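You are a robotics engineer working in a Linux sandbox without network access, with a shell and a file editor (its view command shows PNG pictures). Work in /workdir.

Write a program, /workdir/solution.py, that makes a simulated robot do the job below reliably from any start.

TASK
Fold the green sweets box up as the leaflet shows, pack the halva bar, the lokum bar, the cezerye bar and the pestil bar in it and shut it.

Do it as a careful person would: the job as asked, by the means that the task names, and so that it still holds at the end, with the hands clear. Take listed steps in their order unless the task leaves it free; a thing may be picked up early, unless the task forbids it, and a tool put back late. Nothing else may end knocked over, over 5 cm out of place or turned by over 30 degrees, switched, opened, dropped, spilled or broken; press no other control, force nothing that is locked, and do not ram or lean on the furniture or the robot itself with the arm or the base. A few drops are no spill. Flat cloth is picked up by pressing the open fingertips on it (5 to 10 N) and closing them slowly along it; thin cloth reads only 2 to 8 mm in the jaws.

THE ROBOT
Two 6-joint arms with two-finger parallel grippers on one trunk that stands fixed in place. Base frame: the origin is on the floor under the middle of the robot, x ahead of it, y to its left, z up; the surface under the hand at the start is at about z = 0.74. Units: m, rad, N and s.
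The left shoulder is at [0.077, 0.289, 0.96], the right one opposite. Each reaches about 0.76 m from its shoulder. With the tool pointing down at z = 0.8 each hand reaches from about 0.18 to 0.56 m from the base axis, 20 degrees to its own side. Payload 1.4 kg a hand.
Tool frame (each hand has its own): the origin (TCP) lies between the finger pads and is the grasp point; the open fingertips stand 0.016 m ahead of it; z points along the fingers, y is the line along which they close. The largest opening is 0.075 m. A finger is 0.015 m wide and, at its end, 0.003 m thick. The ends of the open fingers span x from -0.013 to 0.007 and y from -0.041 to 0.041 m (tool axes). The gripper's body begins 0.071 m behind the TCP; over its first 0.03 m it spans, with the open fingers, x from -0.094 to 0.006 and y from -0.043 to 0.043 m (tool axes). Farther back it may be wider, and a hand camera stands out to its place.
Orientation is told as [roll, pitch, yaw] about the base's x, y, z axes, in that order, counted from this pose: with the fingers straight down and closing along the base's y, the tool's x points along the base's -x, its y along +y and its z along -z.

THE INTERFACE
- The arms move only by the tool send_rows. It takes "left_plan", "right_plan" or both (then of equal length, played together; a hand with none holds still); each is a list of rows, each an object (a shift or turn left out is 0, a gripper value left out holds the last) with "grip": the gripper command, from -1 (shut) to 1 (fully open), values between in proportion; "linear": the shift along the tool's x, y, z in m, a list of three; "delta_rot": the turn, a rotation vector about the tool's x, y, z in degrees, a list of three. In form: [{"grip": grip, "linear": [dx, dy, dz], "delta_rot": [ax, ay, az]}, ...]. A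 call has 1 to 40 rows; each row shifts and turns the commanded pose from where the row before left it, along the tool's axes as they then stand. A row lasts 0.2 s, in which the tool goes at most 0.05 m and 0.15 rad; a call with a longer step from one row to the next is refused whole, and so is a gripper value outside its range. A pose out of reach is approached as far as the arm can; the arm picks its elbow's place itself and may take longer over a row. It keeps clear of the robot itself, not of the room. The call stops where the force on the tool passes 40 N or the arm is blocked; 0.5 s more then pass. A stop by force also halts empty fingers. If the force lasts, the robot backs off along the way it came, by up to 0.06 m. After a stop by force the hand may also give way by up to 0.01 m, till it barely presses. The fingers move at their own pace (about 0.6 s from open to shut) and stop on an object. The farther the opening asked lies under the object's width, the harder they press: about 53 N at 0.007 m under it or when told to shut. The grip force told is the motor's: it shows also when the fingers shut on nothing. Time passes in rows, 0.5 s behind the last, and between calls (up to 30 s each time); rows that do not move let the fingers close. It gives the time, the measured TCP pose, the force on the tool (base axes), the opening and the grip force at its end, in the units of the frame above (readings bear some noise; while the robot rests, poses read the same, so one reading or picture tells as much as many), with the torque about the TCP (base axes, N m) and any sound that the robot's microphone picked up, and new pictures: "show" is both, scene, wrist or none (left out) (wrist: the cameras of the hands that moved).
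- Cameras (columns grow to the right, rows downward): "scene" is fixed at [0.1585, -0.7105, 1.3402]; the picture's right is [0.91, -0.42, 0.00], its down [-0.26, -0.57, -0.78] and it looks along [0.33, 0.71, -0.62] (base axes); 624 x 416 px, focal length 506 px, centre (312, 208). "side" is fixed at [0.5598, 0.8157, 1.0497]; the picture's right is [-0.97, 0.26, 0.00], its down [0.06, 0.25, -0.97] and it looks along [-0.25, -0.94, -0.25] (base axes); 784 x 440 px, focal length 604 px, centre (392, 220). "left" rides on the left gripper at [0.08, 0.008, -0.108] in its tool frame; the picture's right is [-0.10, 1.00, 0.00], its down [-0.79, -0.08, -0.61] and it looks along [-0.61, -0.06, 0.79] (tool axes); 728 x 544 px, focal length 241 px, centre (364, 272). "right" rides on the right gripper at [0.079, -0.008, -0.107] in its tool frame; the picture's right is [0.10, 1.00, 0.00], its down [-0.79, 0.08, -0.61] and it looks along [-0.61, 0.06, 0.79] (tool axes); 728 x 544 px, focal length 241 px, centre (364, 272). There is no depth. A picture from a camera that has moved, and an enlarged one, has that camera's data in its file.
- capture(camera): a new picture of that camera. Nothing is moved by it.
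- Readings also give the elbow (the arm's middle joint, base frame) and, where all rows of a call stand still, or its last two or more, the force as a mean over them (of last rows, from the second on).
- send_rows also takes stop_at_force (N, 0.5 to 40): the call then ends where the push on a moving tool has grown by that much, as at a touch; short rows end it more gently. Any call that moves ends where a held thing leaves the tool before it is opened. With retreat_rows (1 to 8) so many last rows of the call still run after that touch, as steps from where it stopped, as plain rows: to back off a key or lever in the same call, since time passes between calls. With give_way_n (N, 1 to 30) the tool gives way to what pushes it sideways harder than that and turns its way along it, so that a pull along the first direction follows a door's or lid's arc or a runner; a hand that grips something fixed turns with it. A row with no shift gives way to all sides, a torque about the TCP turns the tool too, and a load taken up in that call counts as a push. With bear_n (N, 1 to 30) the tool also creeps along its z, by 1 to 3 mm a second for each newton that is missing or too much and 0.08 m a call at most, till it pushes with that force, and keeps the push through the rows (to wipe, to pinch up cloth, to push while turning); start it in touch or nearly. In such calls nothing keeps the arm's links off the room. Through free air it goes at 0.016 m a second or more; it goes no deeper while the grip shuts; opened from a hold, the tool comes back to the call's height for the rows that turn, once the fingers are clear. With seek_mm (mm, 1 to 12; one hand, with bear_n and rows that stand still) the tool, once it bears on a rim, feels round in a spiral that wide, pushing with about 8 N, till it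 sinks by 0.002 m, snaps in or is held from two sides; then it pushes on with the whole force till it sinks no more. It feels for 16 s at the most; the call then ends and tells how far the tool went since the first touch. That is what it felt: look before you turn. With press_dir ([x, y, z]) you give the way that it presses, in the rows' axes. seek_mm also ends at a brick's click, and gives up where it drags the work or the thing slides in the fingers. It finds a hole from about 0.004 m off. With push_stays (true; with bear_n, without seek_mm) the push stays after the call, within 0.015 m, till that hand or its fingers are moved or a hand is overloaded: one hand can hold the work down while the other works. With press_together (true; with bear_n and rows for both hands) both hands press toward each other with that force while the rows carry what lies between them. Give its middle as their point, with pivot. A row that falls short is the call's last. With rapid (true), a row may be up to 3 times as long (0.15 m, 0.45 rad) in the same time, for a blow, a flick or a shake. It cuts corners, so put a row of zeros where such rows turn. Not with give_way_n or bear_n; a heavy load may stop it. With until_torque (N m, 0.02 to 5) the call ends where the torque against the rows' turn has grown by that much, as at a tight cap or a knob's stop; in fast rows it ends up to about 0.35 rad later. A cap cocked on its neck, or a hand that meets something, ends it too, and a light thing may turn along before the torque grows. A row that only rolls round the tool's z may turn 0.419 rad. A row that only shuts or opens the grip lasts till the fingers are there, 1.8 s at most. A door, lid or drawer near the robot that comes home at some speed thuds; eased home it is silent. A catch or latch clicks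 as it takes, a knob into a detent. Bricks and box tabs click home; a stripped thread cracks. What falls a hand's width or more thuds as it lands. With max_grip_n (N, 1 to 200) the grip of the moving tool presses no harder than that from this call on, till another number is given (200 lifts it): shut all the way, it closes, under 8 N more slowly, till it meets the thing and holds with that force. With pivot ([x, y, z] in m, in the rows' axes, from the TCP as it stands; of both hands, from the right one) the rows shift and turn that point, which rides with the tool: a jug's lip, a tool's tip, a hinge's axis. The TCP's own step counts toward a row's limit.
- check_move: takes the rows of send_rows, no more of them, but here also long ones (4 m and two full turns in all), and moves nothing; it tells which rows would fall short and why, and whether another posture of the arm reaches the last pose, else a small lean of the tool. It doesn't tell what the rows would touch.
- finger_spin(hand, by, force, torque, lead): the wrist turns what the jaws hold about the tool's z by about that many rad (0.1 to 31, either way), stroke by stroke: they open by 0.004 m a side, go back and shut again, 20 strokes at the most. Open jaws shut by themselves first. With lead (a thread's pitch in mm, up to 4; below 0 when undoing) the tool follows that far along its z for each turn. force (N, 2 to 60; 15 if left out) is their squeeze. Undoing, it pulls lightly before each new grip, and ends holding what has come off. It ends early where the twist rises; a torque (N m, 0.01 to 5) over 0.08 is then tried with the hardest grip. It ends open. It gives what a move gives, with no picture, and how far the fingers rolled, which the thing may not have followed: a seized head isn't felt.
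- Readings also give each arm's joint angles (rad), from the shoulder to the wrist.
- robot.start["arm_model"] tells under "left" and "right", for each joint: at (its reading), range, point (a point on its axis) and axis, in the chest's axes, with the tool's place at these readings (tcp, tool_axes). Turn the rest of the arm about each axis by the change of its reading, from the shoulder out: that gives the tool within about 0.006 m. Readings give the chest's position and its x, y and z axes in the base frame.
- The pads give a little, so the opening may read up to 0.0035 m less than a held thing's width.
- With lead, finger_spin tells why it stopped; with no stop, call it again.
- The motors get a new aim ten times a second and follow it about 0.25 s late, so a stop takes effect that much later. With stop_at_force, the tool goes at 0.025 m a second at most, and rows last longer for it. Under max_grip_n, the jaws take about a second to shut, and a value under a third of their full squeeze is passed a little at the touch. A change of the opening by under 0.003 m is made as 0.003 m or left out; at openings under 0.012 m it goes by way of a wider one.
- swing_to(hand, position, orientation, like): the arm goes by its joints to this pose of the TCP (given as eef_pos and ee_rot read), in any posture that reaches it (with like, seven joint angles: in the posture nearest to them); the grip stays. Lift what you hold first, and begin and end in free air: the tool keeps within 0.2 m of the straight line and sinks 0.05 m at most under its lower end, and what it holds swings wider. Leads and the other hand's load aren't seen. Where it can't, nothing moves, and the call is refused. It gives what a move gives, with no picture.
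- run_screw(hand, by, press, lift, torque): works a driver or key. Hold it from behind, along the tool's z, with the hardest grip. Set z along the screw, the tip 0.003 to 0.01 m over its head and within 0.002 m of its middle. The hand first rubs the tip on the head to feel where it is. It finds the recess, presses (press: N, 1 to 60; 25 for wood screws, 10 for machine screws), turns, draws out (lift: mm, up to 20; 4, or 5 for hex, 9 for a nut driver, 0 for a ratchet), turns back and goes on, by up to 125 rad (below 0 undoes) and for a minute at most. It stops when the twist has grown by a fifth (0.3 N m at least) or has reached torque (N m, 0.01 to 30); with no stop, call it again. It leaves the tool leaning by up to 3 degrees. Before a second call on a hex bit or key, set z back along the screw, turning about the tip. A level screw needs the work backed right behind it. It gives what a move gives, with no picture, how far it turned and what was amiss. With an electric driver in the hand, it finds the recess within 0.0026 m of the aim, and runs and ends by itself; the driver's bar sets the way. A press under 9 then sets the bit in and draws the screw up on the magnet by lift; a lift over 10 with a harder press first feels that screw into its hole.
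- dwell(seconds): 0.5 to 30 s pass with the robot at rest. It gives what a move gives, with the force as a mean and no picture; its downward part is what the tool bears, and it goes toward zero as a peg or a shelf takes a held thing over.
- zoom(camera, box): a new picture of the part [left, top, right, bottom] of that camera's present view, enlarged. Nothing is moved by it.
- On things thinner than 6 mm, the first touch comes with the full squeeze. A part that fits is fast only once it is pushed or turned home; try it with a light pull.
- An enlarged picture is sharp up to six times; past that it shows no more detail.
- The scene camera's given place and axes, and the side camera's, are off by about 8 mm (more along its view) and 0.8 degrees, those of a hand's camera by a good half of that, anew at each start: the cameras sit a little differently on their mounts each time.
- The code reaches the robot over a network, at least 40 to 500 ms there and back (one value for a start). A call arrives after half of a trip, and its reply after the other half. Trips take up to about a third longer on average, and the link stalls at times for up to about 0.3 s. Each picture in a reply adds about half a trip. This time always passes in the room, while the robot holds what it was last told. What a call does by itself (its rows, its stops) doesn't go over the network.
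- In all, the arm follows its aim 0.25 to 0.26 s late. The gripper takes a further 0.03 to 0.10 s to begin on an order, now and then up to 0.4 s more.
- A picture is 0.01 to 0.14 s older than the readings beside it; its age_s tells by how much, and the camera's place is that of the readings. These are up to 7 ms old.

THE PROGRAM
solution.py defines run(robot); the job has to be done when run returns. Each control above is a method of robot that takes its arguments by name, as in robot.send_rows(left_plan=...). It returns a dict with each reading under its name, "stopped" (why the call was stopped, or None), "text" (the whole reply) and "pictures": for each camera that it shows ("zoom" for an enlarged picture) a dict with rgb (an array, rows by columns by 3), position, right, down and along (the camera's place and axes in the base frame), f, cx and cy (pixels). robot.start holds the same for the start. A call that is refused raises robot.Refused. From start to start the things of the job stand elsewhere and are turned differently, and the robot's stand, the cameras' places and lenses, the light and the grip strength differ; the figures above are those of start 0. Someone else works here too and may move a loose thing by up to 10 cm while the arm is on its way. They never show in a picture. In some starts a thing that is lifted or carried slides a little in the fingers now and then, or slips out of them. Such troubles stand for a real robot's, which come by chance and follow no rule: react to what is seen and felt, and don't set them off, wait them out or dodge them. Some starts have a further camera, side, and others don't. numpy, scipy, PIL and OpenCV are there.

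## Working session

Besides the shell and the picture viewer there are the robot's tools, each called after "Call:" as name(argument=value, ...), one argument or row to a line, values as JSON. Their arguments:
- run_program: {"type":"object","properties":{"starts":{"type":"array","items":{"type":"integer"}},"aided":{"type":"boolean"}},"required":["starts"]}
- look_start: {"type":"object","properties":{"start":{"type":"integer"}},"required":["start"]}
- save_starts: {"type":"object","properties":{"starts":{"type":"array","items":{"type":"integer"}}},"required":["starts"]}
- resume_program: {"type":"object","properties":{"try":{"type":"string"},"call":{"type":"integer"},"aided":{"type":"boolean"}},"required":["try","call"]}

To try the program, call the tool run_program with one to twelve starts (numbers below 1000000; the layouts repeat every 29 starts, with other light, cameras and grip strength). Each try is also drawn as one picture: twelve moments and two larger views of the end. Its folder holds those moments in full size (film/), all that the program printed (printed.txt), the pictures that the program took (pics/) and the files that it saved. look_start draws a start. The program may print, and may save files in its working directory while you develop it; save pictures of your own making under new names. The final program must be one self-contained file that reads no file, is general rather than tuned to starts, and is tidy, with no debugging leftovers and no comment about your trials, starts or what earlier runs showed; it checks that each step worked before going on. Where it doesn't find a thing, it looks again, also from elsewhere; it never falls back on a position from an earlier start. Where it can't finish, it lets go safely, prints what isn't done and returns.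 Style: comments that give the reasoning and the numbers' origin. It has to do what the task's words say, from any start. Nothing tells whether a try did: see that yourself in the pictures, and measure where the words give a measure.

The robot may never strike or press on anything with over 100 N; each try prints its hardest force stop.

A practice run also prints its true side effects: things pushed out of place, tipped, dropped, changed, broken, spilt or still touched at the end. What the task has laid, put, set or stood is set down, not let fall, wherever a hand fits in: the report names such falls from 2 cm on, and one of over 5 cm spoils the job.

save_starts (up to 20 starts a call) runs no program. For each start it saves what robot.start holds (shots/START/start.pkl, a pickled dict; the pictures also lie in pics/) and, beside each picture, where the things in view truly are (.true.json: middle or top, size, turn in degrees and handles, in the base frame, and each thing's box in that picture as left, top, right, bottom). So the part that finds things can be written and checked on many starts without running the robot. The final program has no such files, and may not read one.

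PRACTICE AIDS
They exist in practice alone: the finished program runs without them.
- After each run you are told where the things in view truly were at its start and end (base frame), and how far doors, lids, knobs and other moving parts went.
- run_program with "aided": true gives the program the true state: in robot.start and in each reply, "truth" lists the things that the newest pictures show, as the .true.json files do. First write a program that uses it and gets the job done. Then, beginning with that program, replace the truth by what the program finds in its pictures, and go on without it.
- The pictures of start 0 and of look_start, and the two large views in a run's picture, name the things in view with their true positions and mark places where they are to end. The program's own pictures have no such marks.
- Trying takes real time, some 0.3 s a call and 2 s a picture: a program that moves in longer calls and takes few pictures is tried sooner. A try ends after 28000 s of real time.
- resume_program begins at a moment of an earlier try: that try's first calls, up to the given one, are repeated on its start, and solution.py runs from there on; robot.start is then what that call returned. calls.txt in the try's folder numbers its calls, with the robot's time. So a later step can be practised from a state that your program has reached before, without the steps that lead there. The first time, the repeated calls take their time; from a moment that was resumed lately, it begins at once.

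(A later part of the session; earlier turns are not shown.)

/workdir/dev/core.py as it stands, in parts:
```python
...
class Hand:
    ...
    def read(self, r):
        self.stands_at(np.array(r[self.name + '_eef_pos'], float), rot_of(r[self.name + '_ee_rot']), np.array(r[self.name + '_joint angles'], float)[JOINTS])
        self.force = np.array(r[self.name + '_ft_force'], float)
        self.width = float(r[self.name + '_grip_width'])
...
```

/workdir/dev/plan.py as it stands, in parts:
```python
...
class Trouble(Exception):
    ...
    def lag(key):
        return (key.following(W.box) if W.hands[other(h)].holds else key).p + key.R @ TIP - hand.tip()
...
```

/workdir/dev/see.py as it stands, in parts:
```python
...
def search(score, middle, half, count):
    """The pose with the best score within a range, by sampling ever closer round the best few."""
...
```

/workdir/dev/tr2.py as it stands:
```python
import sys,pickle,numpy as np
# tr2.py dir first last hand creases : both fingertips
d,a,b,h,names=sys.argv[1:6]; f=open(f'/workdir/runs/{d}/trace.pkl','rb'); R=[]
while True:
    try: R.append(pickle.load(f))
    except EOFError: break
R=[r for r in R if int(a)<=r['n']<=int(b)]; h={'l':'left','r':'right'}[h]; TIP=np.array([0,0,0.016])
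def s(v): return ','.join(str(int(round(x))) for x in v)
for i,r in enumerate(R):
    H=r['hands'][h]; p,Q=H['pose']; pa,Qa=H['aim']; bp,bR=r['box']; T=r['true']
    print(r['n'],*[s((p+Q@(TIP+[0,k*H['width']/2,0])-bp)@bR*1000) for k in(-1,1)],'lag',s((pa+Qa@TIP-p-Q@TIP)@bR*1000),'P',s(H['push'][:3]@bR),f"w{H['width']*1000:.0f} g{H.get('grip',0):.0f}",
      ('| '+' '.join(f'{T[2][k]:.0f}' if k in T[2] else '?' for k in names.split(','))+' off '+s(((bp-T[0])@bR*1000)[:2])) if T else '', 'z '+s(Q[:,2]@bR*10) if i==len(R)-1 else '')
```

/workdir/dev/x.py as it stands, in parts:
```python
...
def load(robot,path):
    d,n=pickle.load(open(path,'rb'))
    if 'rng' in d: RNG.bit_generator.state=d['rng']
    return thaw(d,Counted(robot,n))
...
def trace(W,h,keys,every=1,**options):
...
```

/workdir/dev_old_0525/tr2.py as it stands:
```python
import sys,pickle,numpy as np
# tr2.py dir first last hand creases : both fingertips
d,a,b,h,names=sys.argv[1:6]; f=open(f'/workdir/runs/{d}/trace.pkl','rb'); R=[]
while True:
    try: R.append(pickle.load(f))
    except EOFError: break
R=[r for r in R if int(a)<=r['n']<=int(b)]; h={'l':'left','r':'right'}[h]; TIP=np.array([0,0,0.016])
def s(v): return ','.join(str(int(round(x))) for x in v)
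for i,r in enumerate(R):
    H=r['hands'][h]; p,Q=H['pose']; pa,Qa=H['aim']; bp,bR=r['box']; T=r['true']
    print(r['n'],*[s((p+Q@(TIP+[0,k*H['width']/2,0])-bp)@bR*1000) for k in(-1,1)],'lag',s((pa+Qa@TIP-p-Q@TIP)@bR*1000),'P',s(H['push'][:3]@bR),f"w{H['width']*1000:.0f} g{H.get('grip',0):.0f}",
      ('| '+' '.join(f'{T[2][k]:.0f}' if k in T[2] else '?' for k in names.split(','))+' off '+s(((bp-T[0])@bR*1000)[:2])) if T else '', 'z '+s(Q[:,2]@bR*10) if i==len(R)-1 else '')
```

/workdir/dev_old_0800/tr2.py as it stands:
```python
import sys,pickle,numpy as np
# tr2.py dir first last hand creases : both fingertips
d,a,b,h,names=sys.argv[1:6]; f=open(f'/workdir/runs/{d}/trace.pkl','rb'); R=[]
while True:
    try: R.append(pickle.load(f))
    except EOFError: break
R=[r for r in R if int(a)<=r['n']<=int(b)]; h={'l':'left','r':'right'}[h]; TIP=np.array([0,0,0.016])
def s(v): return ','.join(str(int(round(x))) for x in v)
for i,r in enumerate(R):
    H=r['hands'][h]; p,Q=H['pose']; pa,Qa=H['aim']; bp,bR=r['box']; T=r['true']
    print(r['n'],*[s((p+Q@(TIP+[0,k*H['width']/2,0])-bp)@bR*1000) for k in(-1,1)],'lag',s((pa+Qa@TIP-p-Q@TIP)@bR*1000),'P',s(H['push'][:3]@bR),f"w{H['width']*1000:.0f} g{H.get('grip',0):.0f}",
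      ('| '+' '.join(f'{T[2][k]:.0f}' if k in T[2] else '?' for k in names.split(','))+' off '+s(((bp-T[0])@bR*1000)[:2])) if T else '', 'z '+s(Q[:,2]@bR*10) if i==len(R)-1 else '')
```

```bash
cd /workdir; python3 dev/st.py 097_start61 ' (inner|front|roll|seat|flap|lift|raise|shut|end)' | cut -c1-330; python3 dev/st.py 097_start66 ' (inner|front|roll|end|side. up)' | cut -c1-260; python3 dev/tr2.py 097_start69 554 613 r front,top,inner | awk 'NR%2==1' | cut -c1-120
```

```text
== 097_start61
509 inner edge #1: r0.93 > inner 11 top 7 !inner 11/17
524 front #1: r0.86 > front 43 inner 7 top 34 !top 34/5 inner 7/37
570 roll #1: S r1.21 r0.97 STOP <CLICKS 0> > front 52 inner 51 top 61 !top 61/43 inner 51/74
651 roll #2: r0.77 <CLICKS 0> MOVED > fear+ 92 side+ 82 top 54 !top 54/31 inner 51/74
707 roll #3: r0.9 STOP <CLICKS 0> > fear+ 88 front 56 inner 77 top 34 !top 34/42
764 roll #4: S r1.02 r0.97 <CLICKS 0> > fear+ 92 inner 72 side- 87 top 25
851 roll #5: r0.99 STOP <CLICKS 2> > fear+ 82 fear- 93 front 87 inner 87 side- 93 top 92 !fear+ 82/90
905 flap edge #1: l1.16 MOVED <TROUBLE the box has moved> > fear+ 90
919 flap edge #2: l1.23 > flap 19
932 flap #1: l0.82 MOVED > flap 43
975 flap #2: l0.89 > flap 75
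1376 lift #1: l1.0 RESYNC MOVED > back 23
1411 raise #1: l0.85 RESYNC > back 46 lid 23
1454 shut #1: l0.94 <TUCK 1.01 180> <MISS 1.3> <tucked lag [-0,-0,-5] [-1. -2.1 -6.3]> <PEEK 1504 front 89 top 89 inner 90 back 91 lid 70 flap 109 wing- 90 0> <PEEK 1521 front 89 top 89 inner 90 back 88 lid 91 flap 2 side+ 90 wing+ 91 side- 90 wing- > <TROUBLE the flap is outside> > back 55 flap 18 lid 49
1534 shut #2: l0.98 <TUCK 1 180> <MISS 0.7> <tucked lag [1,8,-0] [-0.1 -3.1 -5.4]> <PEEK 1585 front 89 top 89 inner 90 back 86 lid 85 flap 28 wing+ 90 side- 90 wing- 89 0> <PEEK 1601 front 89 top 89 inner 90 back 91 lid 87 flap 14 side+ 90 wing+ 90 side- 90 wing-> <TROUBLE the flap is outside> > flap 23 !lid 46/54 flap 23/14
1614 shut #3: l1.01 <TUCK 1.01 180> <MISS -0.3> <tucked lag [2,2,1] [-0.5 -3.8 -4.8]> <PEEK 1661 front 89 top 88 inner 91 back 87 lid 85 flap 28 wing- 89 0> <PEEK 1678 front 89 top 88 inner 91 back 91 lid 87 flap 10 side+ 90 wing+ 90 side- 89 wing-> <TROUBLE the flap is outside> > flap 17 lid 51
1691 shut #4: l1.01 <TUCK 1.01 180> <MISS 0.6> <tucked lag [1,3,3] [-0.7 -3.6 -5.3]> <PEEK 1736 front 89 top 88 inner 91 back 86 lid 86 flap 28 wing+ 90 wing- 89 0> <PEEK 1752 front 89 top 88 inner 91 back 91 lid 87 flap 14 side+ 90 wing+ 90 side- 89 wing-> <TROUBLE the flap is outside> > 
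1765 shut #5: l1.01 <TUCK 1.01 180> <MISS 0.8> <tucked lag [2,3,1] [-0.5 -3.6 -5.3]> <PEEK 1815 front 89 top 88 inner 91 back 86 lid 85 flap 28 side- 89 wing- 88 0> MOVED <PEEK 1831 front 89 top 88 inner 91 back 91 lid 87 flap 13 side+ 89 wing+ 89 side- 89 wing-> <TROUBLE the flap is outside> > 
1844 shut #6: l1.01 <TUCK 1 180> <MISS 1.3> <tucked lag [3,5,4] [-1.3 -5.6 -4.7]> <PEEK 1894 front 89 top 88 inner 91 back 88 lid 88 flap 28 side+ 89 wing+ 89 wing- 88 0> MOVED <PEEK 1910 front 89 top 88 inner 91 back 91 lid 87 flap 17 side+ 89 wing+ 89 side- 89 wing-> <TROUBLE the flap is outside> <GIVE UP the step "shut" has f
1926 end: <PEEK 1928 top 88 inner 91 back 52 lid 54 flap 17 wing+ 89 side- 89 wing- 88 0> > 
== 097_start66
596 side+ upright #1: l1.18 > side+ 83
615 side- upright #1: l1.18 > side- 86
737 inner edge #1: S l1.18 l1.0 > side- 87
778 inner edge #2: l0.95 > inner 2
792 inner edge #3: l0.93 > inner 3
808 inner edge #4: l1.18 > inner 3
821 inner edge #5: l0.82 > inner 3
835 inner edge #6: l0.8 <GIVE UP the step "inner edge" has failed again and again> > inner 3
850 end: <PEEK 852 back 0 lid -0 flap 0 side+ 84 wing+ 0 side- 87 wing- 0 0> > 
554 -57,-151,60 -57,-124,75 lag 2,1,4 P 0,0,0 w31 g0 | 53 4 18 off 12,12 
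556 -53,-133,51 -53,-106,66 lag 0,-1,0 P 0,0,0 w31 g0 | 57 4 18 off 12,12 
558 -52,-117,56 -53,-90,72 lag 0,-1,-1 P 0,1,0 w31 g0 | 70 4 18 off 12,12 
560 -54,-108,54 -54,-76,72 lag 1,0,0 P 0,1,0 w37 g0 | 82 4 18 off 12,12 
562 -55,-100,46 -55,-61,68 lag 2,3,1 P 0,1,-1 w44 g0 | 91 8 23 off 12,12 
564 -54,-92,40 -55,-52,64 lag 1,2,-1 P 1,1,-1 w47 g0 | 94 15 33 off 12,12 
566 -54,-83,35 -54,-43,59 lag 1,-2,-5 P 1,2,-3 w47 g0 | 102 17 34 off 11,11 
568 -52,-82,34 -52,-42,58 lag -1,-3,-4 P 1,2,-4 w47 g0 | 104 16 34 off 11,11 
570 -53,-79,31 -54,-39,55 lag 0,-4,-5 P 2,1,-5 w47 g2 | 107 19 35 off 11,11 
572 -52,-79,29 -53,-39,54 lag 0,-4,-4 P 2,1,-7 w47 g2 | 108 19 35 off 11,11 
574 -53,-76,25 -53,-36,50 lag 0,-5,-4 P 2,0,-7 w47 g2 | 110 28 36 off 12,11 
576 -52,-76,24 -52,-36,49 lag -1,-5,-3 P 2,-1,-8 w48 g3 | 110 28 36 off 11,11 
578 -52,-71,23 -52,-34,46 lag -1,-5,-4 P 2,-2,-9 w44 g3 | 112 33 36 off 11,11 
580 -51,-70,22 -52,-34,44 lag -2,-7,-3 P 2,-3,-9 w42 g4 | 113 36 36 off 12,11 
582 -52,-68,20 -52,-35,40 lag -2,-5,-3 P 2,-5,-9 w39 g4 | 113 45 36 off 12,11 
584 -54,-58,25 -54,-31,39 lag 1,-10,-10 P 0,0,-5 w31 g5 | 118 49 32 off 12,11 
586 -54,-53,28 -54,-30,37 lag 1,-15,-13 P 0,0,-5 w24 g3 | 123 53 27 off 12,11 
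588 -53,-41,39 -53,-36,40 lag 0,-20,-21 P 0,0,-2 w6 g2 | 127 38 19 off 12,11 
590 -52,-35,41 -52,-35,41 lag -1,-24,-23 P 0,0,0 w0 g13 | 128 35 18 off 12,11 
592 -52,-37,41 -52,-37,41 lag -1,-25,-23 P 0,0,0 w0 g12 | 128 32 18 off 12,11 
594 -51,-39,41 -51,-39,41 lag -2,-25,-23 P 0,0,0 w0 g12 | 128 33 18 off 12,10 
596 -52,-38,39 -52,-38,39 lag -1,-26,-22 P 0,0,0 w0 g12 | 128 36 17 off 12,10 
598 -55,-47,40 -55,-47,40 lag 2,-17,-23 P 0,0,0 w0 g12 | 126 27 17 off 12,10 
600 -57,-44,37 -57,-44,37 lag 5,-19,-25 P 0,0,-9 w0 g12 | 130 27 17 off 12,10 
602 -60,-41,28 -60,-41,28 lag 7,-22,-18 P 0,0,-20 w0 g12 | 139 24 16 off 12,10 
604 -62,-59,25 -60,-40,26 lag 8,-14,-15 P 0,0,-26 w18 g2 | 142 25 16 off 12,10 
606 -60,-57,28 -58,-38,30 lag 6,-17,-20 P 0,0,-12 w18 g2 | 142 28 16 off 12,10 
608 -52,-82,18 -52,-61,16 lag -1,8,-6 P 0,0,0 w21 g0 | 136 27 16 off 12,10 
610 -57,-122,32 -57,-53,22 lag 3,26,-6 P 0,0,0 w69 g0 | 138 30 16 off 12,10 
612 -54,-98,64 -54,-28,61 lag 1,6,2 P 0,0,0 w70 g0 | 112 27 16 off 12,10 
```

```bash
cd /workdir; python3 dev/tr2.py 097_start66 $(grep 'STEP inner edge #2' runs/097_start66/log.txt | awk '{print $6}') $(grep 'STEP inner edge #3' runs/097_start66/log.txt | awk '{print $6}') l top,inner | cut -c1-140; for s in 59 61 62 63 64 66 69 70 71 73 74 76; do python3 dev/st.py 097_start$s ' (inner|front|roll|seat)' | sed -e 's/fear[+-] [-0-9]* *//g; s/side[+-] [-0-9/]* *//g' | cut -c1-130; done
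```

```text
779 3,-170,24 4,-96,28 lag 1,0,-2 P 0,0,0 w74 g0 | 0 -0 off -7,1 
781 6,-167,9 6,-93,13 lag -1,-2,0 P 0,0,0 w74 g0 | 0 -0 off -7,0 
782 6,-171,7 6,-96,10 lag 0,2,-2 P 0,0,0 w74 g0 | 0 -0 off -7,0 
783 6,-169,5 6,-95,9 lag -1,0,-1 P 0,0,0 w74 g0 | 0 -0 off -7,0 
784 1,-158,-5 1,-97,-3 lag 5,0,8 P 0,4,-27 w61 g11 | 1 0 off -7,3 
785 -6,-91,-5 -6,-91,-5 lag 11,-30,35 P 0,0,-8 w0 g23 | 0 -0 off -5,-6 
786 0,-152,55 -1,-98,4 lag 5,3,1 P 0,0,-8 w74 g0 | 0 -0 off -5,-6 
787 7,-155,73 6,-101,22 lag -1,4,-1 P 0,0,0 w75 g0 | 0 -0 off -5,-6 
788 8,-152,86 8,-98,34 lag -3,2,-1 P 0,0,0 w75 g0 | 0 -0 off -5,-6 z 4,-6,-7
== 097_start59
528 inner edge #1: l0.91 > inner 7 top 6
543 front #1: r0.88 > front 42 inner 3 top 35 !top 35/9 inner 3/33
589 roll #1: S l1.18 r0.46 STOP <CLICKS 2> > front 91 inner 91 top 91
== 097_start61
509 inner edge #1: r0.93 > inner 11 top 7 !inner 11/17
524 front #1: r0.86 > front 43 inner 7 top 34 !top 34/5 inner 7/37
570 roll #1: S r1.21 r0.97 STOP <CLICKS 0> > front 52 inner 51 top 61 !top 61/43 inner 51/74
651 roll #2: r0.77 <CLICKS 0> MOVED > top 54 !top 54/31 inner 51/74
707 roll #3: r0.9 STOP <CLICKS 0> > front 56 inner 77 top 34 !top 34/42
764 roll #4: S r1.02 r0.97 <CLICKS 0> > inner 72 top 25
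851 roll #5: r0.99 STOP <CLICKS 2> > front 87 inner 87 top 92 !/90
== 097_start62
475 inner edge #1: r0.92 > inner 8 top 8
490 front #1: r0.86 > front 46 inner 22 top 14
535 roll #1: r0.57 STOP <CLICKS 0> > front 51 inner 31 top 60 !top 60/34 inner 31/57 /88
595 roll #2: S r1.24 r1.0 STOP <CLICKS 2> > front 94 inner 88 top 95 !/90
== 097_start63
468 inner edge #1: r0.8 > inner 10 top 9 !top 9/2 inner 10/17
482 front #1: r0.89 > front 49 inner 0 top 28 !top 28/5 inner -1/27
524 roll #1: r1.0 STOP <CLICKS 2> > front 92 inner 88 top 90 !/90
== 097_start64
461 inner edge #1: r0.92 > inner 10 top 9 !top 9/3 inner 10/16
477 front #1: r0.88 > front 42 inner 6 top 31 !top 31/9 inner 6/33
525 roll #1: S r1.17 r0.99 STOP <CLICKS 2> > front 94 inner 94 top 91 !inner 94/88 /90
== 097_start66
737 inner edge #1: S l1.18 l1.0 > 
778 inner edge #2: l0.95 > inner 2
792 inner edge #3: l0.93 > inner 3
808 inner edge #4: l1.18 > inner 3
821 inner edge #5: l0.82 > inner 3
835 inner edge #6: l0.8 <GIVE UP the step "inner edge" has failed again and again> > inner 3
== 097_start69
451 inner edge #1: r0.92 > inner 8 top 8 !top 8/2 inner 8/14
469 front #1: r0.84 > front 49 inner 0 top 28 !top 28/4 inner -1/18
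521 roll #1: S r1.17 r0.97 STOP <CLICKS 0> > front 92 inner 93 top 94 !front 92/99 top 94/27 inner 93/16
617 seat #1: l1.09 MOVED <TROUBLE the box has moved> > front 82 inner 22 top 16 !top 16/24 inner 22/16 /44
== 097_start70
409 inner edge #1: r0.93 > inner 10 top 9
423 front #1: r0.89 > front 45 inner 24
466 roll #1: S r1.18 r0.93 <CLICKS 2> > front 93 inner 89 top 95
== 097_start71
425 inner edge #1: l0.93 > inner 5 top 9 !inner 5/12
441 front #1: r0.66 > front 39 inner 30 top 13
489 roll #1: r0.8 STOP <CLICKS 2> > front 90 inner 95 top 81 !top 81/93 inner 95/86 /90
== 097_start73
549 inner edge #1: l0.91 > inner 9 top 6
563 front #1: r0.84 > front 44 inner 4 top 32 !top 32/8 inner 4/36
607 roll #1: S l1.18 r0.34 <CLICKS 2> > front 93 inner 93 top 90
== 097_start74
412 inner edge #1: r0.92 > inner 11 top 8 !top 8/1 inner 11/19
427 front #1: r0.88 > front 40 inner 30 top 12 !top 12/2 inner 30/41
471 roll #1: S l1.18 r0.95 <CLICKS 2> > front 93 inner 90 top 92 !/90
== 097_start76
452 inner edge #1: r0.91 > inner 7 top 8 !top 8/2 inner 7/16
466 front #1: r0.88 > front 41 inner 0 top 39 !top 39/6 inner 1/35
509 roll #1: S l1.16 r0.93 STOP <CLICKS 2> > front 91 inner 90 top 92
```

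```bash
cd /workdir; grep -h -A1 "tucked lag" runs/09[4-7]_start*/log.txt | grep -v '^--' | paste - - | sed -e 's/front.*back/back/; s/  */ /g' | cut -c1-150; python3 dev/sc3.py '09[5-7]_start*' | grep inner | cut -c1-100; python3 dev/tr2.py 097_start61 1484 1521 l back,lid,flap | cut -c1-120 | awk '{ $3=""; print }'; cat dev/plan.py | sed -n 100,246p
```

```text
 tucked lag [0.0, 0.0, -1.0] [-0.3 -2.5 -3.3]	 PEEK 1217 back 90 lid 76 flap 121 wing- 90 0
 tucked lag [-0.0, -0.0, -5.0] [-1. -2.1 -6.3]	 PEEK 1504 back 91 lid 70 flap 109 wing- 90 0
 tucked lag [1.0, 8.0, -0.0] [-0.1 -3.1 -5.4]	 PEEK 1585 back 86 lid 85 flap 28 wing+ 90 side- 90 wing- 89 0
 tucked lag [2.0, 2.0, 1.0] [-0.5 -3.8 -4.8]	 PEEK 1661 back 87 lid 85 flap 28 wing- 89 0
 tucked lag [1.0, 3.0, 3.0] [-0.7 -3.6 -5.3]	 PEEK 1736 back 86 lid 86 flap 28 wing+ 90 wing- 89 0
 tucked lag [2.0, 3.0, 1.0] [-0.5 -3.6 -5.3]	 PEEK 1815 back 86 lid 85 flap 28 side- 89 wing- 88 0
 tucked lag [3.0, 5.0, 4.0] [-1.3 -5.6 -4.7]	 PEEK 1894 back 88 lid 88 flap 28 side+ 89 wing+ 89 wing- 88 0
 tucked lag [0.0, 3.0, -2.0] [-0. -2.1 -3.1]	 PEEK 1199 back 90 lid 75 flap 119 wing+ 92 wing- 90 0
 tucked lag [1.0, 0.0, 0.0] [ 0.4 -2.9 -3.3]	 PEEK 1201 back 88 lid 78 flap 115 side+ 89 wing+ 91 0
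 tucked lag [1.0, 0.0, 1.0] [ 0.2 -2.5 -2.9]	 PEEK 1142 back 88 lid 80 flap 114 wing- 90 0
 tucked lag [3.0, 15.0, 6.0] [-2.1 -1.9 -2. ]	 PEEK 1169 front 89 top 93 inner 86 lid 88 flap 91 wing+ 93 side- 90 wing- 89 0
 tucked lag [-0.0, 1.0, -1.0] [-1. -3.2 -3.3]	 PEEK 1216 back 90 lid 76 flap 121 wing+ 91 wing- 90 0
 tucked lag [0.0, 0.0, -2.0] [ 0.1 -3.8 -6.2]	 PEEK 1250 back 91 lid 68 flap 126 0
 kept 0 66 inner edge #2 l lean -23 rad 28 a1 w61 g11 F23
 kept 0 66 inner edge #6 l lean -23 rad 31 a1 w62 g10 F22
 kept 0 66 inner edge #1 l lean -23 rad 28 a2 w62 g12 F24
 kept 0 66 inner edge #4 l lean -23 rad 30 a1 w62 g11 F24
 kept 0 66 inner edge #5 l lean -23 rad 30 a1 w60 g11 F23
 kept 0 66 inner edge #3 l lean -23 rad 29 a1 w62 g12 F23
 kept 14 59 inner edge #1 l lean -23 rad 54 a0 w62 g14 F24
 kept 15 73 inner edge #1 l lean -24 rad 38 a1 w61 g14 F25
 kept 16 62 inner edge #1 r lean -21 rad 80 a0 w62 g12 F27
 kept 16 69 inner edge #1 r lean -22 rad 89 a1 w59 g16 F32
 kept 17 71 inner edge #1 l lean -21 rad 85 a0 w65 g13 F29
 kept 17 76 inner edge #1 r lean -20 rad 61 a0 w61 g13 F28
 kept 18 70 inner edge #1 r lean -22 rad 66 a0 w61 g16 F30
 kept 18 64 inner edge #1 r lean -22 rad 86 a0 w62 g9 F30
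 kept 19 61 inner edge #1 r lean -22 rad 88 a0 w61 g13 F31
 kept 19 63 inner edge #1 r lean -14 rad 56 a0 w62 g13 F29
 kept 20 74 inner edge #1 r lean -22 rad 66 a0 w64 g13 F28
27 4 0 kept 17 31 inner edge #1 r lean 1 rad 44 a0 w61 g12 F28 | a48 w47 g9 F27 | a48 w43 g14 F26
28 4 1 kept 0 36 inner edge #1 r lean 7 rad 79 a0 w63 g10 F28 | a0 w35 g0 F32
28 4 1 kept 0 43 inner edge #1 l lean -30 rad 48 a0 w61 g14 F29 | a0 w38 g0 F6
28 4 1 kept 0 52 inner edge #1 l lean -7 rad 65 a0 w63 g13 F28 | a0 w38 g0 F36
28 4 1 kept 18 38 inner edge #1 r lean 7 rad 77 a1 w66 g14 F25 | a18 w42 g0 F1
28 4 1 kept 26 48 inner edge #1 r lean 7 rad 77 a0 w62 g16 F24 | a58 w38 g20 F31
28 4 1 kept 30 46 inner edge #1 r lean -22 rad 62 a0 w62 g15 F30 | a61 w38 g20 F31
31 0 kept 0 46 inner edge #1 l lean -15 rad 35 a1 w63 g16 F29 | a0 w43 g0 F7
31 0 kept 0 48 inner edge #1 r lean -1 rad 79 a1 w64 g15 F26 | a0 w43 g0 F33
31 0 kept 0 43 inner edge #1 l lean -31 rad 50 a1 w60 g14 F29 | a0 w37 g0 F6
31 0 kept 12 52 inner edge #1 l lean -6 rad 67 a1 w63 g13 F28 | a12 w40 g0 F4
31 0 kept 27 36 inner edge #1 r lean -0 rad 79 a0 w65 g11 F28 | a64 w42 g2 F34
1484 1,15,75  lag -1,2,-3 P 0,0,-1 w0 g21 | 90 62 68 off 7,10
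1485 1,15,75  lag -1,2,-3 P 0,0,-1 w0 g21 | 90 62 67 off 7,10
1486 1,15,75  lag -1,2,-3 P 0,0,-1 w0 g21 | 90 62 67 off 7,10
1487 1,15,75  lag -1,2,-3 P 0,0,-1 w0 g21 | 90 62 85 off 7,10
1488 1,15,75  lag -1,1,-3 P 0,-1,-2 w0 g21 | 90 62 85 off 7,10
1489 1,15,75  lag -1,1,-3 P 0,-1,-2 w0 g21 | 90 62 92 off 7,10
1490 1,15,75  lag -1,1,-3 P 0,-1,-3 w0 g22 | 90 62 92 off 7,10
1491 1,15,75  lag -1,1,-3 P 0,-1,-3 w0 g21 | 90 62 100 off 7,10
1492 1,15,75  lag -1,1,-3 P 0,-2,-3 w0 g21 | 90 62 100 off 7,10
1493 1,15,75  lag -1,1,-3 P 0,-2,-3 w0 g22 | 90 62 106 off 7,10
1494 1,15,75  lag -1,1,-3 P 0,-2,-4 w0 g21 | 91 62 107 off 7,10
1495 1,15,74  lag -1,1,-2 P 0,-2,-4 w0 g22 | 90 63 111 off 7,10
1496 1,15,72  lag 0,0,-3 P 0,-2,-5 w0 g21 | 91 64 110 off 7,10
1497 0,14,71  lag 0,1,-1 P 0,-2,-5 w0 g21 | 91 66 109 off 7,10
1498 0,14,69  lag 0,0,-3 P 0,-2,-5 w0 g21 | 91 67 107 off 8,10
1499 0,13,67  lag 0,1,-1 P 0,-2,-5 w0 g21 | 90 70 107 off 8,10
1500 0,13,67  lag -1,0,-4 P 0,-2,-6 w0 g21 | 91 70 107 off 8,10
1501 1,12,67  lag -1,0,-3 P 0,-2,-6 w0 g21 | 91 70 109 off 8,10
1502 0,13,67  lag 0,0,-4 P 0,-2,-6 w0 g21 | 91 70 109 off 8,10
1505 1,13,66  lag -1,-1,-7 P 0,0,-5 w0 g21 | 91 70 109 off 8,10
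1506 1,13,66  lag -1,-1,-7 P 0,0,-6 w0 g21 | 91 70 109 off 8,10
1507 1,12,67  lag -1,0,-8 P 0,0,-6 w0 g22 | 91 69 104 off 7,12
1508 1,9,67  lag -1,2,-8 P 0,0,-6 w0 g20 | 90 69 100 off 7,14
1509 1,9,67  lag -1,2,-10 P 0,-1,-7 w0 g21 | 91 69 100 off 7,15
1510 2,5,67  lag -2,6,-10 P 0,-1,-7 w0 g22 | 90 69 87 off 6,19
1511 2,5,66  lag -2,5,-13 P 0,-1,-7 w0 g21 | 90 70 86 off 6,19
1512 2,5,61  lag -2,5,-7 P 0,-1,-7 w0 g21 | 88 78 45 off 6,19
1513 2,5,59  lag -2,5,-9 P 0,0,-7 w0 g21 | 87 81 38 off 6,19
1514 1,6,50  lag -1,3,0 P 0,0,-7 w0 g21 | 87 91 2 off 6,19
1515 1,6,50  lag -1,3,0 P 0,0,-7 w0 g21 | 88 91 2 off 6,19 z 1,-7,-7
        back = RNG.uniform(0.01, 0.14, (50, 1)) * (RNG.uniform(0, 1, (50, 1)) * (UP + R[:, 2]) - R[:, 2] + RNG.normal(0, 0.25, (50, 3)))
        nodes.append(chain.ik(p + back, np.tile(R, (50, 1, 1)))[0])
    u = RNG.uniform(0, 1, (200, 1))
    nodes.append(u * ends[0] + (1 - u) * ends[1] + RNG.normal(0, 1, (200, 6)) * [0.35, 0.3, 0.3, 0.25, 0.25, 0.4] + [-0.15, -0.2, 0, 0, 0, 0])
    nodes = np.concatenate(nodes)
    nodes = np.r_[ends, nodes[2:][clear(nodes[2:]) & np.all((nodes[2:] > chain.lo) & (nodes[2:] < chain.hi), 1)]]
    # Long hops are dear, as they are less likely to be clear.
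    length = np.linalg.norm((nodes[:, None] - nodes) * JOINT_REACH, axis=2) ** 1.3 + 0.05
    checked = set()
    for _ in range(150):
        dist, before = dijkstra(length, indices=0, return_predecessors=True)
        if np.isinf(dist[1]):
            break
        way = [1]
        while way[-1]:
            way.append(before[way[-1]])
        for a, b in zip(way, way[1:]):
            if (a, b) not in checked:
                if not clear(dense(nodes[[a, b]])).all():
                    length[a, b] = length[b, a] = 0
                    break
                checked.add((a, b))
        else:
            return nodes[way[::-1]]
    return None

def follow_way(W, h, way, opening):
    hand = W.hands[h]
    qs = dense(way, 0.08)[1:]
    before = hand.q.copy()
    if abs(opening - hand.opening) > 0.002 and hand.load is NO_LOAD:
        W.play({}, {h: opening})
    if not W.play({h: hand.follow(list(zip(*hand.chain.fk(qs))), np.zeros((len(qs), 6)))}, rest=3):
        raise Trouble('the way was blocked')
    if np.linalg.norm(hand.tip() - hand.key(hand.aim).p - hand.key(hand.aim).R @ TIP) > 0.018:
        # So far off in free air, the robot's commanded pose isn't the one kept here.
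        note('RESYNC', h, mm(hand.tip() - hand.key(hand.aim).p - hand.key(hand.aim).R @ TIP))
        hand.cmd = hand.command(hand.q, hand.sense, 0)
    else:
        hand.learn(before)

def travel(W, h, goal, opening):
    """Go to a pose through free air; the other hand makes room if it must."""
    let_go(W, h)
    way = find_way(W, h, goal, opening)
    if way is None:
        park(W, other(h), shape_of(W, h, [Key(*goal, opening)]))
        way = find_way(W, h, goal, opening)
    if way is None:
        raise Trouble('no clear way')
    follow_way(W, h, way, opening)

def move(W, h, keys, step=0.008, chunk=3, **options):
    """Straight lines through the keys. Where the hand has no load it goes a few rows at a time, making up for its lag."""
    hand = W.hands[h]
    a, rows = hand.key(hand.aim), []
    for b in keys:
        if b.box and W.hands[other(h)].holds:
            b = b.following(W.box)
        part = between((a.p, a.R), (b.p, b.R), step=step, least=int(abs(b.ask - a.ask) / 0.02) + 1)
        for j, pose in enumerate(part):
            u = (j + 1) / len(part)
            rows.append((pose, a.push + u * (b.push - a.push), a.ask + u * (b.ask - a.ask) if b.ask and a.ask else b.ask, b.grip))
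        a = b
    while rows:
        free, grip = not np.any(rows[0][1]), rows[0][3]
        n = next((i for i, row in enumerate(rows) if np.any(row[1]) == free or row[3] != grip or free and i == chunk), len(rows))
        (poses, pushes, widths, _), rows, before = zip(*rows[:n]), rows[n:], hand.q
        learns = free and not np.any(hand.push)
        if grip:
            options['max_grip_n'] = grip
        if not W.play({h: hand.follow(poses, pushes)}, {h: widths}, rest=1, **options):
            return False
        if learns:
            hand.learn(before)
    return True

def drive(W, h, keys, most=9.0, keep=False, snaps=False, **options):
    """Go through keys that push a panel, adding as much force as it takes to keep up with them. A finger that runs
    ahead has slipped off, unless the panel `snaps`: then it goes on from where it has got to."""
    hand, behind = W.hands[h], 0.0
    extra = hand.extra * keep
    def lag(key):
        return (key.following(W.box) if W.hands[other(h)].holds else key).p + key.R @ TIP - hand.tip()
    for key in keys:
        if behind < -0.008 and lag(key) @ key.into < 0 and key is not keys[-1]:
            continue
        for _ in range(5):
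            # A panel's edge is as much lower as the finger lags, and the tip must stay under it.
            step = key.plus(extra + 0.01 * UP)
            step.p = key.p - UP * np.clip(behind, 0, 0.008) * key.rise
            hand.aim = hand.q
            if not move(W, h, [step], **options) and not W.slipped:
                return False
            behind = lag(step) @ key.into
            if behind < -0.016 and not snaps:
                return False
            # The force that would make up most of the lag if the panel gave way; more would set the hand swinging.
            J = hand.chain.jac(hand.q)[2][:3]
            extra = (extra + np.linalg.solve(J / STIFF @ J.T + np.eye(3) / 350, lag(step))) * (behind > -0.008)
            extra -= min(extra @ key.into, 0) * key.into
            hardest = np.linalg.norm(extra) > most
            extra = hand.extra = extra * most / max(most, np.linalg.norm(extra))
            if behind < 0.0035 or hardest:
                break
    return True

def settle(W, h, key, within=0.0015):
    """Repeat a key until the fingertips are there."""
    for _ in range(3):
        if np.linalg.norm(W.hands[h].tip() - key.p - key.R @ TIP) < within:
            break
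        move(W, h, [key])

def let_go(W, h):
    """Take a pressing hand off the card: straight up, or it drags the box along."""
    hand = W.hands[h]
    if hand.holds:
        p, R = hand.true(hand.aim)
        hand.holds = None
        move(W, h, [Key(p + d, R, hand.opening) for d in (0.002 * UP, 0.008 * UP, 0.012 * UP - 0.015 * R[:, 2])])
        W.loosen(0.002, 1)

def leaning(lean, toward, spin):
    """Tool axes with the hand leaning by `lean` toward the bearing `toward`, camera first at bearing `spin` (degrees)."""
    lean, toward, spin = np.broadcast_arrays(*map(np.radians, (lean, toward, spin)))
    axis = np.stack([-np.sin(toward), np.cos(toward), 0 * toward], -1)
    return rv(axis * lean[..., None]) @ rv((spin - np.pi)[..., None] * UP) @ R0

def grid(*ranges):
    return [g.ravel() for g in np.meshgrid(*ranges, indexing='ij')]

def lowest_corner(R, opening=0.0):
    """The point of the fingertips that meets a level surface first."""
    down = -R[..., 2, :]
    return np.stack([0.0005 + 0.0055 * np.clip(down[..., 0] * 10, -1, 1), (opening / 2 + 0.0023) * np.clip(down[..., 1] * 10, -1, 1), 0 * down[..., 0] + TIP[2]], -1)

def park(W, h, mate=NOBODY):
    """Take a hand out of the way, on its own side and clear of where the other will be (`mate`)."""
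    let_go(W, h)
    s, opening = 1 if h == 'left' else -1, W.hands[h].opening
    for x, y, z in ((0.30, 0.30, 0.93), (0.30, 0.40, 0.95), (0.26, 0.48, 0.97), (0.32, 0.24, 1.0)):
        p, R = np.array([x, s * y, z]), leaning(15, 180 + s * (y - 0.36) * 300, 180 + s * (y - 0.36) * 300)
        way = find_way(W, h, (p, R), opening) if ease(W, h, p[None], R[None], opening, mate=mate)[0] > 1 else None
        if way is not None:
            return follow_way(W, h, way, opening)
    raise Trouble('no way back')
```

```bash
cd /workdir; awk '/STEP cezerye #1/,/STEP cezerye #3/' runs/097_start62/log.txt | cut -c1-170 | grep -v '^look'; awk '/STEP cezerye #1/,/STEP cezerye #4/' runs/097_start76/log.txt | cut -c1-170| grep -v '^look'
```

```text
STEP cezerye #1 call 960 t 1559 real 2318 cpu 256
READY right 1127 0.58
PACK cezerye -20 right 0 0 -14 0.068
  near [-21.0, -10.0, 0.0] -3 0.66
  grip 34.6 6.5
STOP stopped in row 4 (right hand): the held thing left the tool; the comma [[-0.2, -0.1, -0.1], [-0.4, -0.5, 0.8]]
TROUBLE the cezerye bar is not in the jaws
  SEARCH same 0.66 0.66
  now [379.0, -16.0] -10 front 89 top 91 inner 89 flap 70 side+ 90 fear+ 90 bear+ 91 wing+ 92 side- 89 fear- 90 bear- 92 wing- 87
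STEP cezerye #2 call 983 t 1602 real 2365 cpu 262
  SEARCH same 0.66 0.66
  now [379.0, -16.0] -10 front 89 top 91 inner 89 flap 68 side+ 90 fear+ 90 bear+ 91 wing+ 92 side- 89 fear- 90 bear- 92 wing- 87
  bar cezerye [223.0, -372.0] 0.3
  now [379.0, -17.0] -10 front 89 top 91 inner 89 flap 71 side+ 90 fear+ 90 bear+ 92 wing+ 92 side- 89 fear- 90 bear- 91 wing- 88
  bar cezerye [224.0, -370.0] 0.27
  SEARCH same 0.67 0.67
  now [379.0, -16.0] -10 front 89 top 91 inner 89 flap 71 side+ 90 fear+ 90 bear+ 92 wing+ 92 side- 89 fear- 90 bear- 91 wing- 88
  bar cezerye [219.0, -365.0] 0.55
READY right 1127 0.62
PACK cezerye -20 right 0 0 -14 0.068
  near [-4.0, -3.0, 0.0] -1 0.65
  grip 34.6 6.4
STOP stopped in row 4 (right hand): the held thing left the tool; the comma [[0.4, -0.3, -0.1], [0.4, 0.2, 0.5]]
TROUBLE the cezerye bar is not in the jaws
  SEARCH same 0.65 0.64
  now [379.0, -16.0] -10 front 89 top 91 inner 89 flap 71 side+ 90 fear+ 90 bear+ 91 wing+ 93 side- 89 fear- 90 bear- 92 wing- 87
STEP cezerye #3 call 1025 t 1667 real 2447 cpu 274
STEP cezerye #1 call 1013 t 1627 real 2401 cpu 213
READY right 630 1.12
PACK cezerye -20 right -24 0 0 0.068
  near [11.0, -1.0, 0.0] 1 0.56
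  grip 31.9 4.9
STOP stopped in row 11 (right hand): the held thing left the tool; the comm [[-0.4, -0.7, -0.4], [1.0, -0.8, -0.1]]
TROUBLE the cezerye bar is not in the jaws
  SEARCH same 0.6 0.6
  now [442.0, 35.0] 9 front 90 top 91 inner 89 flap 69 side+ 90 fear+ 90 bear+ 89 wing+ 93 side- 90 fear- 90 bear- 92 wing- 89
STEP cezerye #2 call 1038 t 1680 real 2459 cpu 221
  SEARCH same 0.6 0.6
  now [442.0, 35.0] 9 front 89 top 91 inner 89 flap 69 side+ 90 fear+ 90 bear+ 89 wing+ 92 side- 90 fear- 90 bear- 91 wing- 88
  bar cezerye [448.0, -181.0] 0.54
READY right 630 1.16
PACK cezerye -20 right -24 0 0 0.068
  near [-2.0, 2.0, 0.0] 1 0.48
  grip 18.9 6.9
  grip 18.9 6.1
  SEARCH same 0.61 0.61
  now [442.0, 34.0] 9 front 89 top 91 inner 89 flap 69 side+ 90 fear+ 90 bear+ 89 wing+ 92 side- 90 fear- 90 bear- 91 wing- 89
  laid [[-18.0, -22.0], [-20.0, 63.0]] 0.53
STEP cezerye #3 call 1070 t 1735 real 2539 cpu 234
SLIDE 0.41 [  0.005   0.007 -96.73 ]
READY left 120 1.11
  now [440.0, 44.0] -88 front 89 top 90 inner 89 flap 68 side+ 90 fear+ 90 bear+ 88 wing+ 92 side- 89 fear- 90 bear- 90 wing- 89
READY left 1125 0.97
PACK cezerye -60 left 0 0 0 0.068
  near [23.0, 6.0, 0.0] 82 0.56
TROUBLE the cezerye bar has moved
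  now [441.0, 43.0] -88 front 89 top 91 inner 89 flap 67 side+ 91 fear+ 90 bear+ 90 wing+ 94 side- 89 fear- 90 bear- 90 wing- 88
STEP cezerye #4 call 1109 t 1802 real 2622 cpu 244
```

```bash
cd /workdir; cat > /tmp/q.py <<'E'
import pickle,numpy as np,re,sys
def tr(d):
    f=open(f'/workdir/runs/{d}/trace.pkl','rb'); R=[]
    while True:
        try: R.append(pickle.load(f))
        except EOFError: return R
TIP=np.array([0,0,0.016])
R=tr('097_start62')
for r in R:
    if 968<=r['n']<=980:
        H=r['hands']['right']; p,Q=H['pose']; print(r['n'],np.round((p+Q@TIP)*1000),round(H['width']*1000,1),H['grip'],np.round(Q[:,2],2))
for s in (59,61,63,64,70,71,73,74):
    d=f'097_start{s}'; L=open(f'/workdir/runs/{d}/log.txt').read()
    m=re.search(r'STEP shut #1.*?READY (\w+).*?tucked lag.*?PEEK (\d+)',L,re.S); h,n=m[1],int(m[2])
    o=[]
    for r in tr(d):
        if n-3<=r['n']<=n+14:
            H=r['hands'][h]; p,Q=H['pose']; pa,Qa=H['aim']; T=r['true']
            o.append(f"{(p+Q@TIP-pa-Qa@TIP)[2]*1000:.0f}/{-H['push'][2]:.0f}N"+(f"({T[2]['back']+T[2]['lid']:.0f},{T[2].get('flap',0):.0f})" if T and 'back' in T[2] and 'lid' in T[2] else ''))
    print(s,' '.join(o))
E
python3 /tmp/q.py; grep -n "flap\|wing\|'front'\|'lid'\|side" dev/model.py | head -20; grep -h PACK runs/097_start*/log.txt | awk '{print $5,$6,$7}' | sort | uniq -c | sort -rn | head -30
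```

```text
968 [ 203. -367.  751.] 68.0 0.2 [-0.24  0.06 -0.97]
969 [ 203. -367.  750.] 68.0 0.0 [-0.25  0.07 -0.97]
970 [ 203. -367.  750.] 68.0 0.0 [-0.25  0.07 -0.97]
971 [ 203. -367.  750.] 68.0 0.1 [-0.25  0.07 -0.97]
972 [ 211. -369.  746.] 34.6 6.5 [-0.21  0.06 -0.98]
973 [ 212. -368.  769.] 0.0 0.0 [-0.22  0.06 -0.97]
974 [ 216. -368.  771.] 0.0 2.5 [-0.21  0.07 -0.97]
975 [ 217. -369.  783.] 0.0 2.3 [-0.21  0.06 -0.98]
976 [ 218. -369.  804.] 0.0 2.4 [-0.21  0.06 -0.98]
977 [ 218. -369.  819.] 0.0 2.2 [-0.22  0.06 -0.97]
978 [ 218. -369.  819.] 0.0 3.0 [-0.22  0.06 -0.97]
979 [ 305. -298.  915.] 0.0 2.5 [ 0.25  0.08 -0.96]
59 -0/3N(165,123) 1/3N(166,121) 3/1N(166,121) 2/1N(168,107) 0/1N(170,95) -1/2N(174,93) -1/2N(174,93) -1/2N(177,91) -1/2N(178,91) -1/2N(181,88) -1/2N(181,88) -1/2N(182,88)
61 3/6N(161,109) 4/6N(161,109) 7/5N(161,109) 7/6N(161,109) 8/6N(160,104) 8/6N(159,100) 10/7N(159,100) 10/7N(159,87) 13/7N(160,86) 7/7N(166,45) 9/7N(168,38) -0/7N(178,2) -0/7N(178,2)
63 0/3N(165,119) 2/3N(166,119) 5/1N(165,112) 5/2N(165,111) 4/3N(166,111) 3/3N(167,112) -2/3N(173,96) -5/3N(177,89) -4/4N(180,87) -5/4N(180,87) -2/3N(180,87) -2/3N(180,87) -1/3N(182,85) -2/3N(183,85) -2/3N(183,85)
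64 -1/3N(166,115) -0/3N(166,115) 2/1N(166,115) 1/1N(167,102) -0/1N(169,92) 1/2N(170,93) 0/2N(171,92) -1/2N(175,90) -1/2N(175,90) -0/2N(180,88) -1/2N(180,88) -1/2N(180,88)
70 -2/3N(167,115) -1/3N(168,114) 2/1N(168,113) 2/1N(168,102) 2/1N(168,93) 3/1N(169,93) 3/1N(170,93) 1/2N(174,91) 1/2N(175,91) 1/2N(179,88) 0/2N(179,88) 0/2N(179,88)
71 -9/2N -7/2N -3/-0N(176,89) -2/-0N(176,89) -2/-0N(176,89) 2/0N(176,89) 2/0N(176,89) -6/0N(182,85) -6/0N(182,85) 1/0N(182,85) 0/0N(182,85) 0/0N(182,85)
73 0/3N(164,121) 1/3N(165,121) 3/1N(165,121) 2/1N(167,105) 1/1N(169,95) 0/2N(172,94) 0/2N(172,94) -0/2N(175,92) -0/2N(176,92) 0/2N(179,90) 0/2N(179,90) 0/2N(179,90)
74 2/6N(158,126) 3/6N(158,126) 4/4N(159,126) 4/5N(160,126) 4/6N(160,126) 4/6N(160,126) 4/6N(161,120) 4/6N(161,106) 6/7N(161,106) -8/7N(181,86) -4/7N(181,86) -4/7N(181,86) -3/6N(183,86) -3/6N(183,86) -3/6N(183,86)
11:    add('front', 'base', (0, -66.6), (-1, 0), _mirror([(96.5, -66.6), (98, -73), (98, -111.5), (93.5, -111.5)]))
12:    add('top', 'front', (0, -111.5), (-1, 0), _mirror([(93.5, -111.5), (93.5, -118.3)]))
15:    add('lid', 'back', (0, 111.5), (1, 0), _mirror([(92.5, 111.5), (92.5, 118.4), (92.5, 227.4), (92.5, 234.5), (87.3, 234.5)]))
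16:    add('flap', 'lid', (0, 234.5), (1, 0), _mirror([(87.3, 234.5), (75.5, 271)]))
18:        def side(points):
20:        add('side' + tag, 'base', (s * 96.5, 0), (0, -s), side([(96.5, -63.1), (100.5, -63.1), (139.2, -63.1), (141.5, -63.1), (141.5, 63.1), (139.2, 63.1), (100.5, 63.1), (96.5, 63.1)]))
21:        add('fear' + tag, 'side' + tag, (0, -63.1), (-1, 0), side([(100.5, -63.1), (139.2, -63.1), (139.2, -100.8), (129.2, -120.6), (100.5, -120.6)]))
22:        add('bear' + tag, 'side' + tag, (0, 63.1), (1, 0), side([(100.5, 63.1), (139.2, 63.1), (139.2, 95.3), (129.7, 114.6), (100.5, 114.6)]))
23:        add('wing' + tag, 'lid', (s * 91.8, 0), (0, -s), side([(92.5, 118.4), (99.5, 119.6), (106, 123.5), (114.7, 132.8), (121.6, 143), (129.1, 158), (129.1, 213), (92.5, 227.4)]))
172:    # Where the cut side of the card shows, it is a brown line even against green.
     15 0 0 0
     13 -24 0 0
      5 -16 0 0
      4 -32 -18 0
      3 0 0 14
      3 0 0 -14
      2 24 0 0
      2 -32 0 0
      1 16 18 0
      1 16 0 0
      1 -8 0 0
      1 -8 -18 0
      1 -40 0 0
      1 -32 0 -14
      1 -16 -18 0
```

```bash
cd /workdir; cp solution.py /tmp/sol097.py; printf 'def run(robot):\n    print("clock check")\n' > solution.py; cat /tmp/sub.py; sed -n 1,99p dev/plan.py
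```

```text
def sub(f,a,b,n=1):
    f='/workdir/dev/'+f; s=open(f).read(); assert s.count(a)>=1,(f,a); open(f,'w').write(s.replace(a,b) if n==0 else s.replace(a,b,n))
def between_(f,a,b,new):
    f='/workdir/dev/'+f; s=open(f).read(); i=s.index(a); j=s.index(b,i) if b else len(s); open(f,'w').write(s[:i]+new+s[j:])
# ---------------------------------------------------------------- choosing poses and ways
class Trouble(Exception):
    """A step that can't be done as planned."""

def other(h):
    return HANDS[h == 'left']

def panel_blocks(box):
    """A thin block for each panel that stands off the table."""
    out = {}
    for name, R, t in zip(NAMES, *box.frames()):
        ring = PANELS[name]['outline']
        lo, hi = ring.min(0), ring.max(0)
        if (ring @ R[2, :2] + t[2]).max() > box.pos[2] + 0.003:
            out[name] = t + R[:, :2] @ (lo + hi) / 2, R, np.r_[(hi - lo) / 2, CARD / 2]
    return out

def shape_of(W, h, keys=None):
    """The balls of an arm at these keys, or as it stands: true centres, commanded centres and radii."""
    hand, true, told = W.hands[h], [], []
    for s in keys or [hand.key()]:
        p, R = map(np.array, zip((s.p, s.R), hand.told(s.p, s.R, s.push) if keys else hand.chain.fk(hand.cmd)))
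        c, r = arm_balls(p, R, hand.chain.ik(p, R)[2], s.opening, hand.load)
        true.append(c[0]), told.append(c[1])
    return np.array(true), np.array(told), r
NOBODY = [], [], None

def eased(x):
    return np.minimum(x, 1 + 0.1 * (np.minimum(x, 4) - 1))

DEPTH = np.r_[TIP[2] - hand_balls(0)[:, 2], [1] * (len(NO_LOAD) + ARM_BALLS)]     # of each ball behind the fingertips
MARGIN = np.clip(0.003 + 0.1 * DEPTH, 0, 0.012)                  # grows from the tips, whose place is known best
SOME = (DEPTH > 0.06) | (np.arange(len(DEPTH)) % 3 == 0)

def clearance(c, r, blocks, touching=(), table=True):
    """For each pose, the least gap of its balls from the table and the blocks, in margins."""
    depth = DEPTH[:len(r)]
    gap = np.where((depth > 0.02) & table, c[..., 2] - r - TABLE - CARD, 1)
    low, high = c.min((0, 1)) - 0.09, c.max((0, 1)) + 0.09
    for name, b in blocks.items():
        size = np.abs(b[1]) @ b[2]
        if np.all(b[0] + size > low) and np.all(b[0] - size < high):
            gap = np.minimum(gap, np.where(depth > 0.045 if name in touching else True, block_gap(c, r, b), 1))
    return eased((gap / MARGIN[:len(r)]).min(1))

def ease(W, h, p, R, opening, box=None, mate=None, touching=(), floor=-1.0, push=0.0):
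    """How well each pose suits: 1 and more is roomy, under 0 it is out of reach or meets something.
    The fingers may meet the panels and things named in `touching`; poses under `floor` aren't worked out further."""
    hand = W.hands[h]
    mate = shape_of(W, other(h)) if mate is None else mate
    trunk = {name: b for name, b in TRUNK.items() if name != h}
    score = np.full(len(p), 2.0)
    # The true pose must clear the room; the commanded one, which the robot checks itself, must clear the robot.
    for told in (0, 1):
        k = np.flatnonzero(score > floor)
        pk, Rk = hand.told(p[k], R[k], np.broadcast_to(push, (len(p), 6))[k]) if told else (p[k], R[k])
        _, room, joints = hand.chain.ik(pk, Rk)
        score[k] = np.minimum(score[k], eased((room + 0.02) / 0.05 if told else (room - 0.03) / 0.2))
        m = score[k] > floor
        if not m.any():
            break
        k, (c, r) = k[m], arm_balls(pk[m], Rk[m], joints[m], opening, hand.load)
        if told:
            score[k] = np.minimum(score[k], clearance(c, r + 0.004, trunk, table=False))
        else:
            score[k] = np.minimum(score[k], clearance(c, r, {**trunk, **W.things, **panel_blocks(box or W.box)}, touching))
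        for one in mate[told]:
            m = score[k] > floor
            if m.any():
                gap = ball_gap(c[m][:, SOME], r[SOME], one[None, SOME], mate[2][SOME])
                score[k[m]] = np.minimum(score[k[m]], eased((gap - 0.005 * told) / 0.012))
    return score

JOINT_REACH = np.array([1, 1, 1, 0.7, 0.6, 0.35])   # how far a joint's turn moves the hand, roughly
def dense(qs, step=0.025):
    out = [qs[0][None]]
    for a, b in zip(qs, qs[1:]):
        n = int(np.max(np.abs(b - a) * JOINT_REACH) / step) + 1
        out.append(a + (b - a) * np.arange(1, n + 1)[:, None] / n)
    return np.concatenate(out)

def find_way(W, h, goal, opening, mate=None):
    """Joint waypoints from where the hand is to a pose, or None: the shortest clear way over a lazily checked roadmap."""
    hand = W.hands[h]
    chain, start = hand.chain, hand.true(hand.aim)
    ends = np.array([chain.ik(*start)[0], chain.ik(*goal)[0]])
    def worth(qs):
        return ease(W, h, *chain.fk(qs), opening, mate=mate)
    at_ends = worth(ends)
    def clear(qs):
        # Near its two ends the way need not be better than they are.
        away = np.abs((qs[:, None] - ends) * JOINT_REACH).max(2)
        return worth(qs) >= np.minimum(0.9, (at_ends - 0.25 + 6 * away).min(1))
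    if at_ends[1] < -0.5:
        return None
    if clear(dense(ends)).all():
        return ends
    nodes = [ends]
    for p, R in (start, goal):
```

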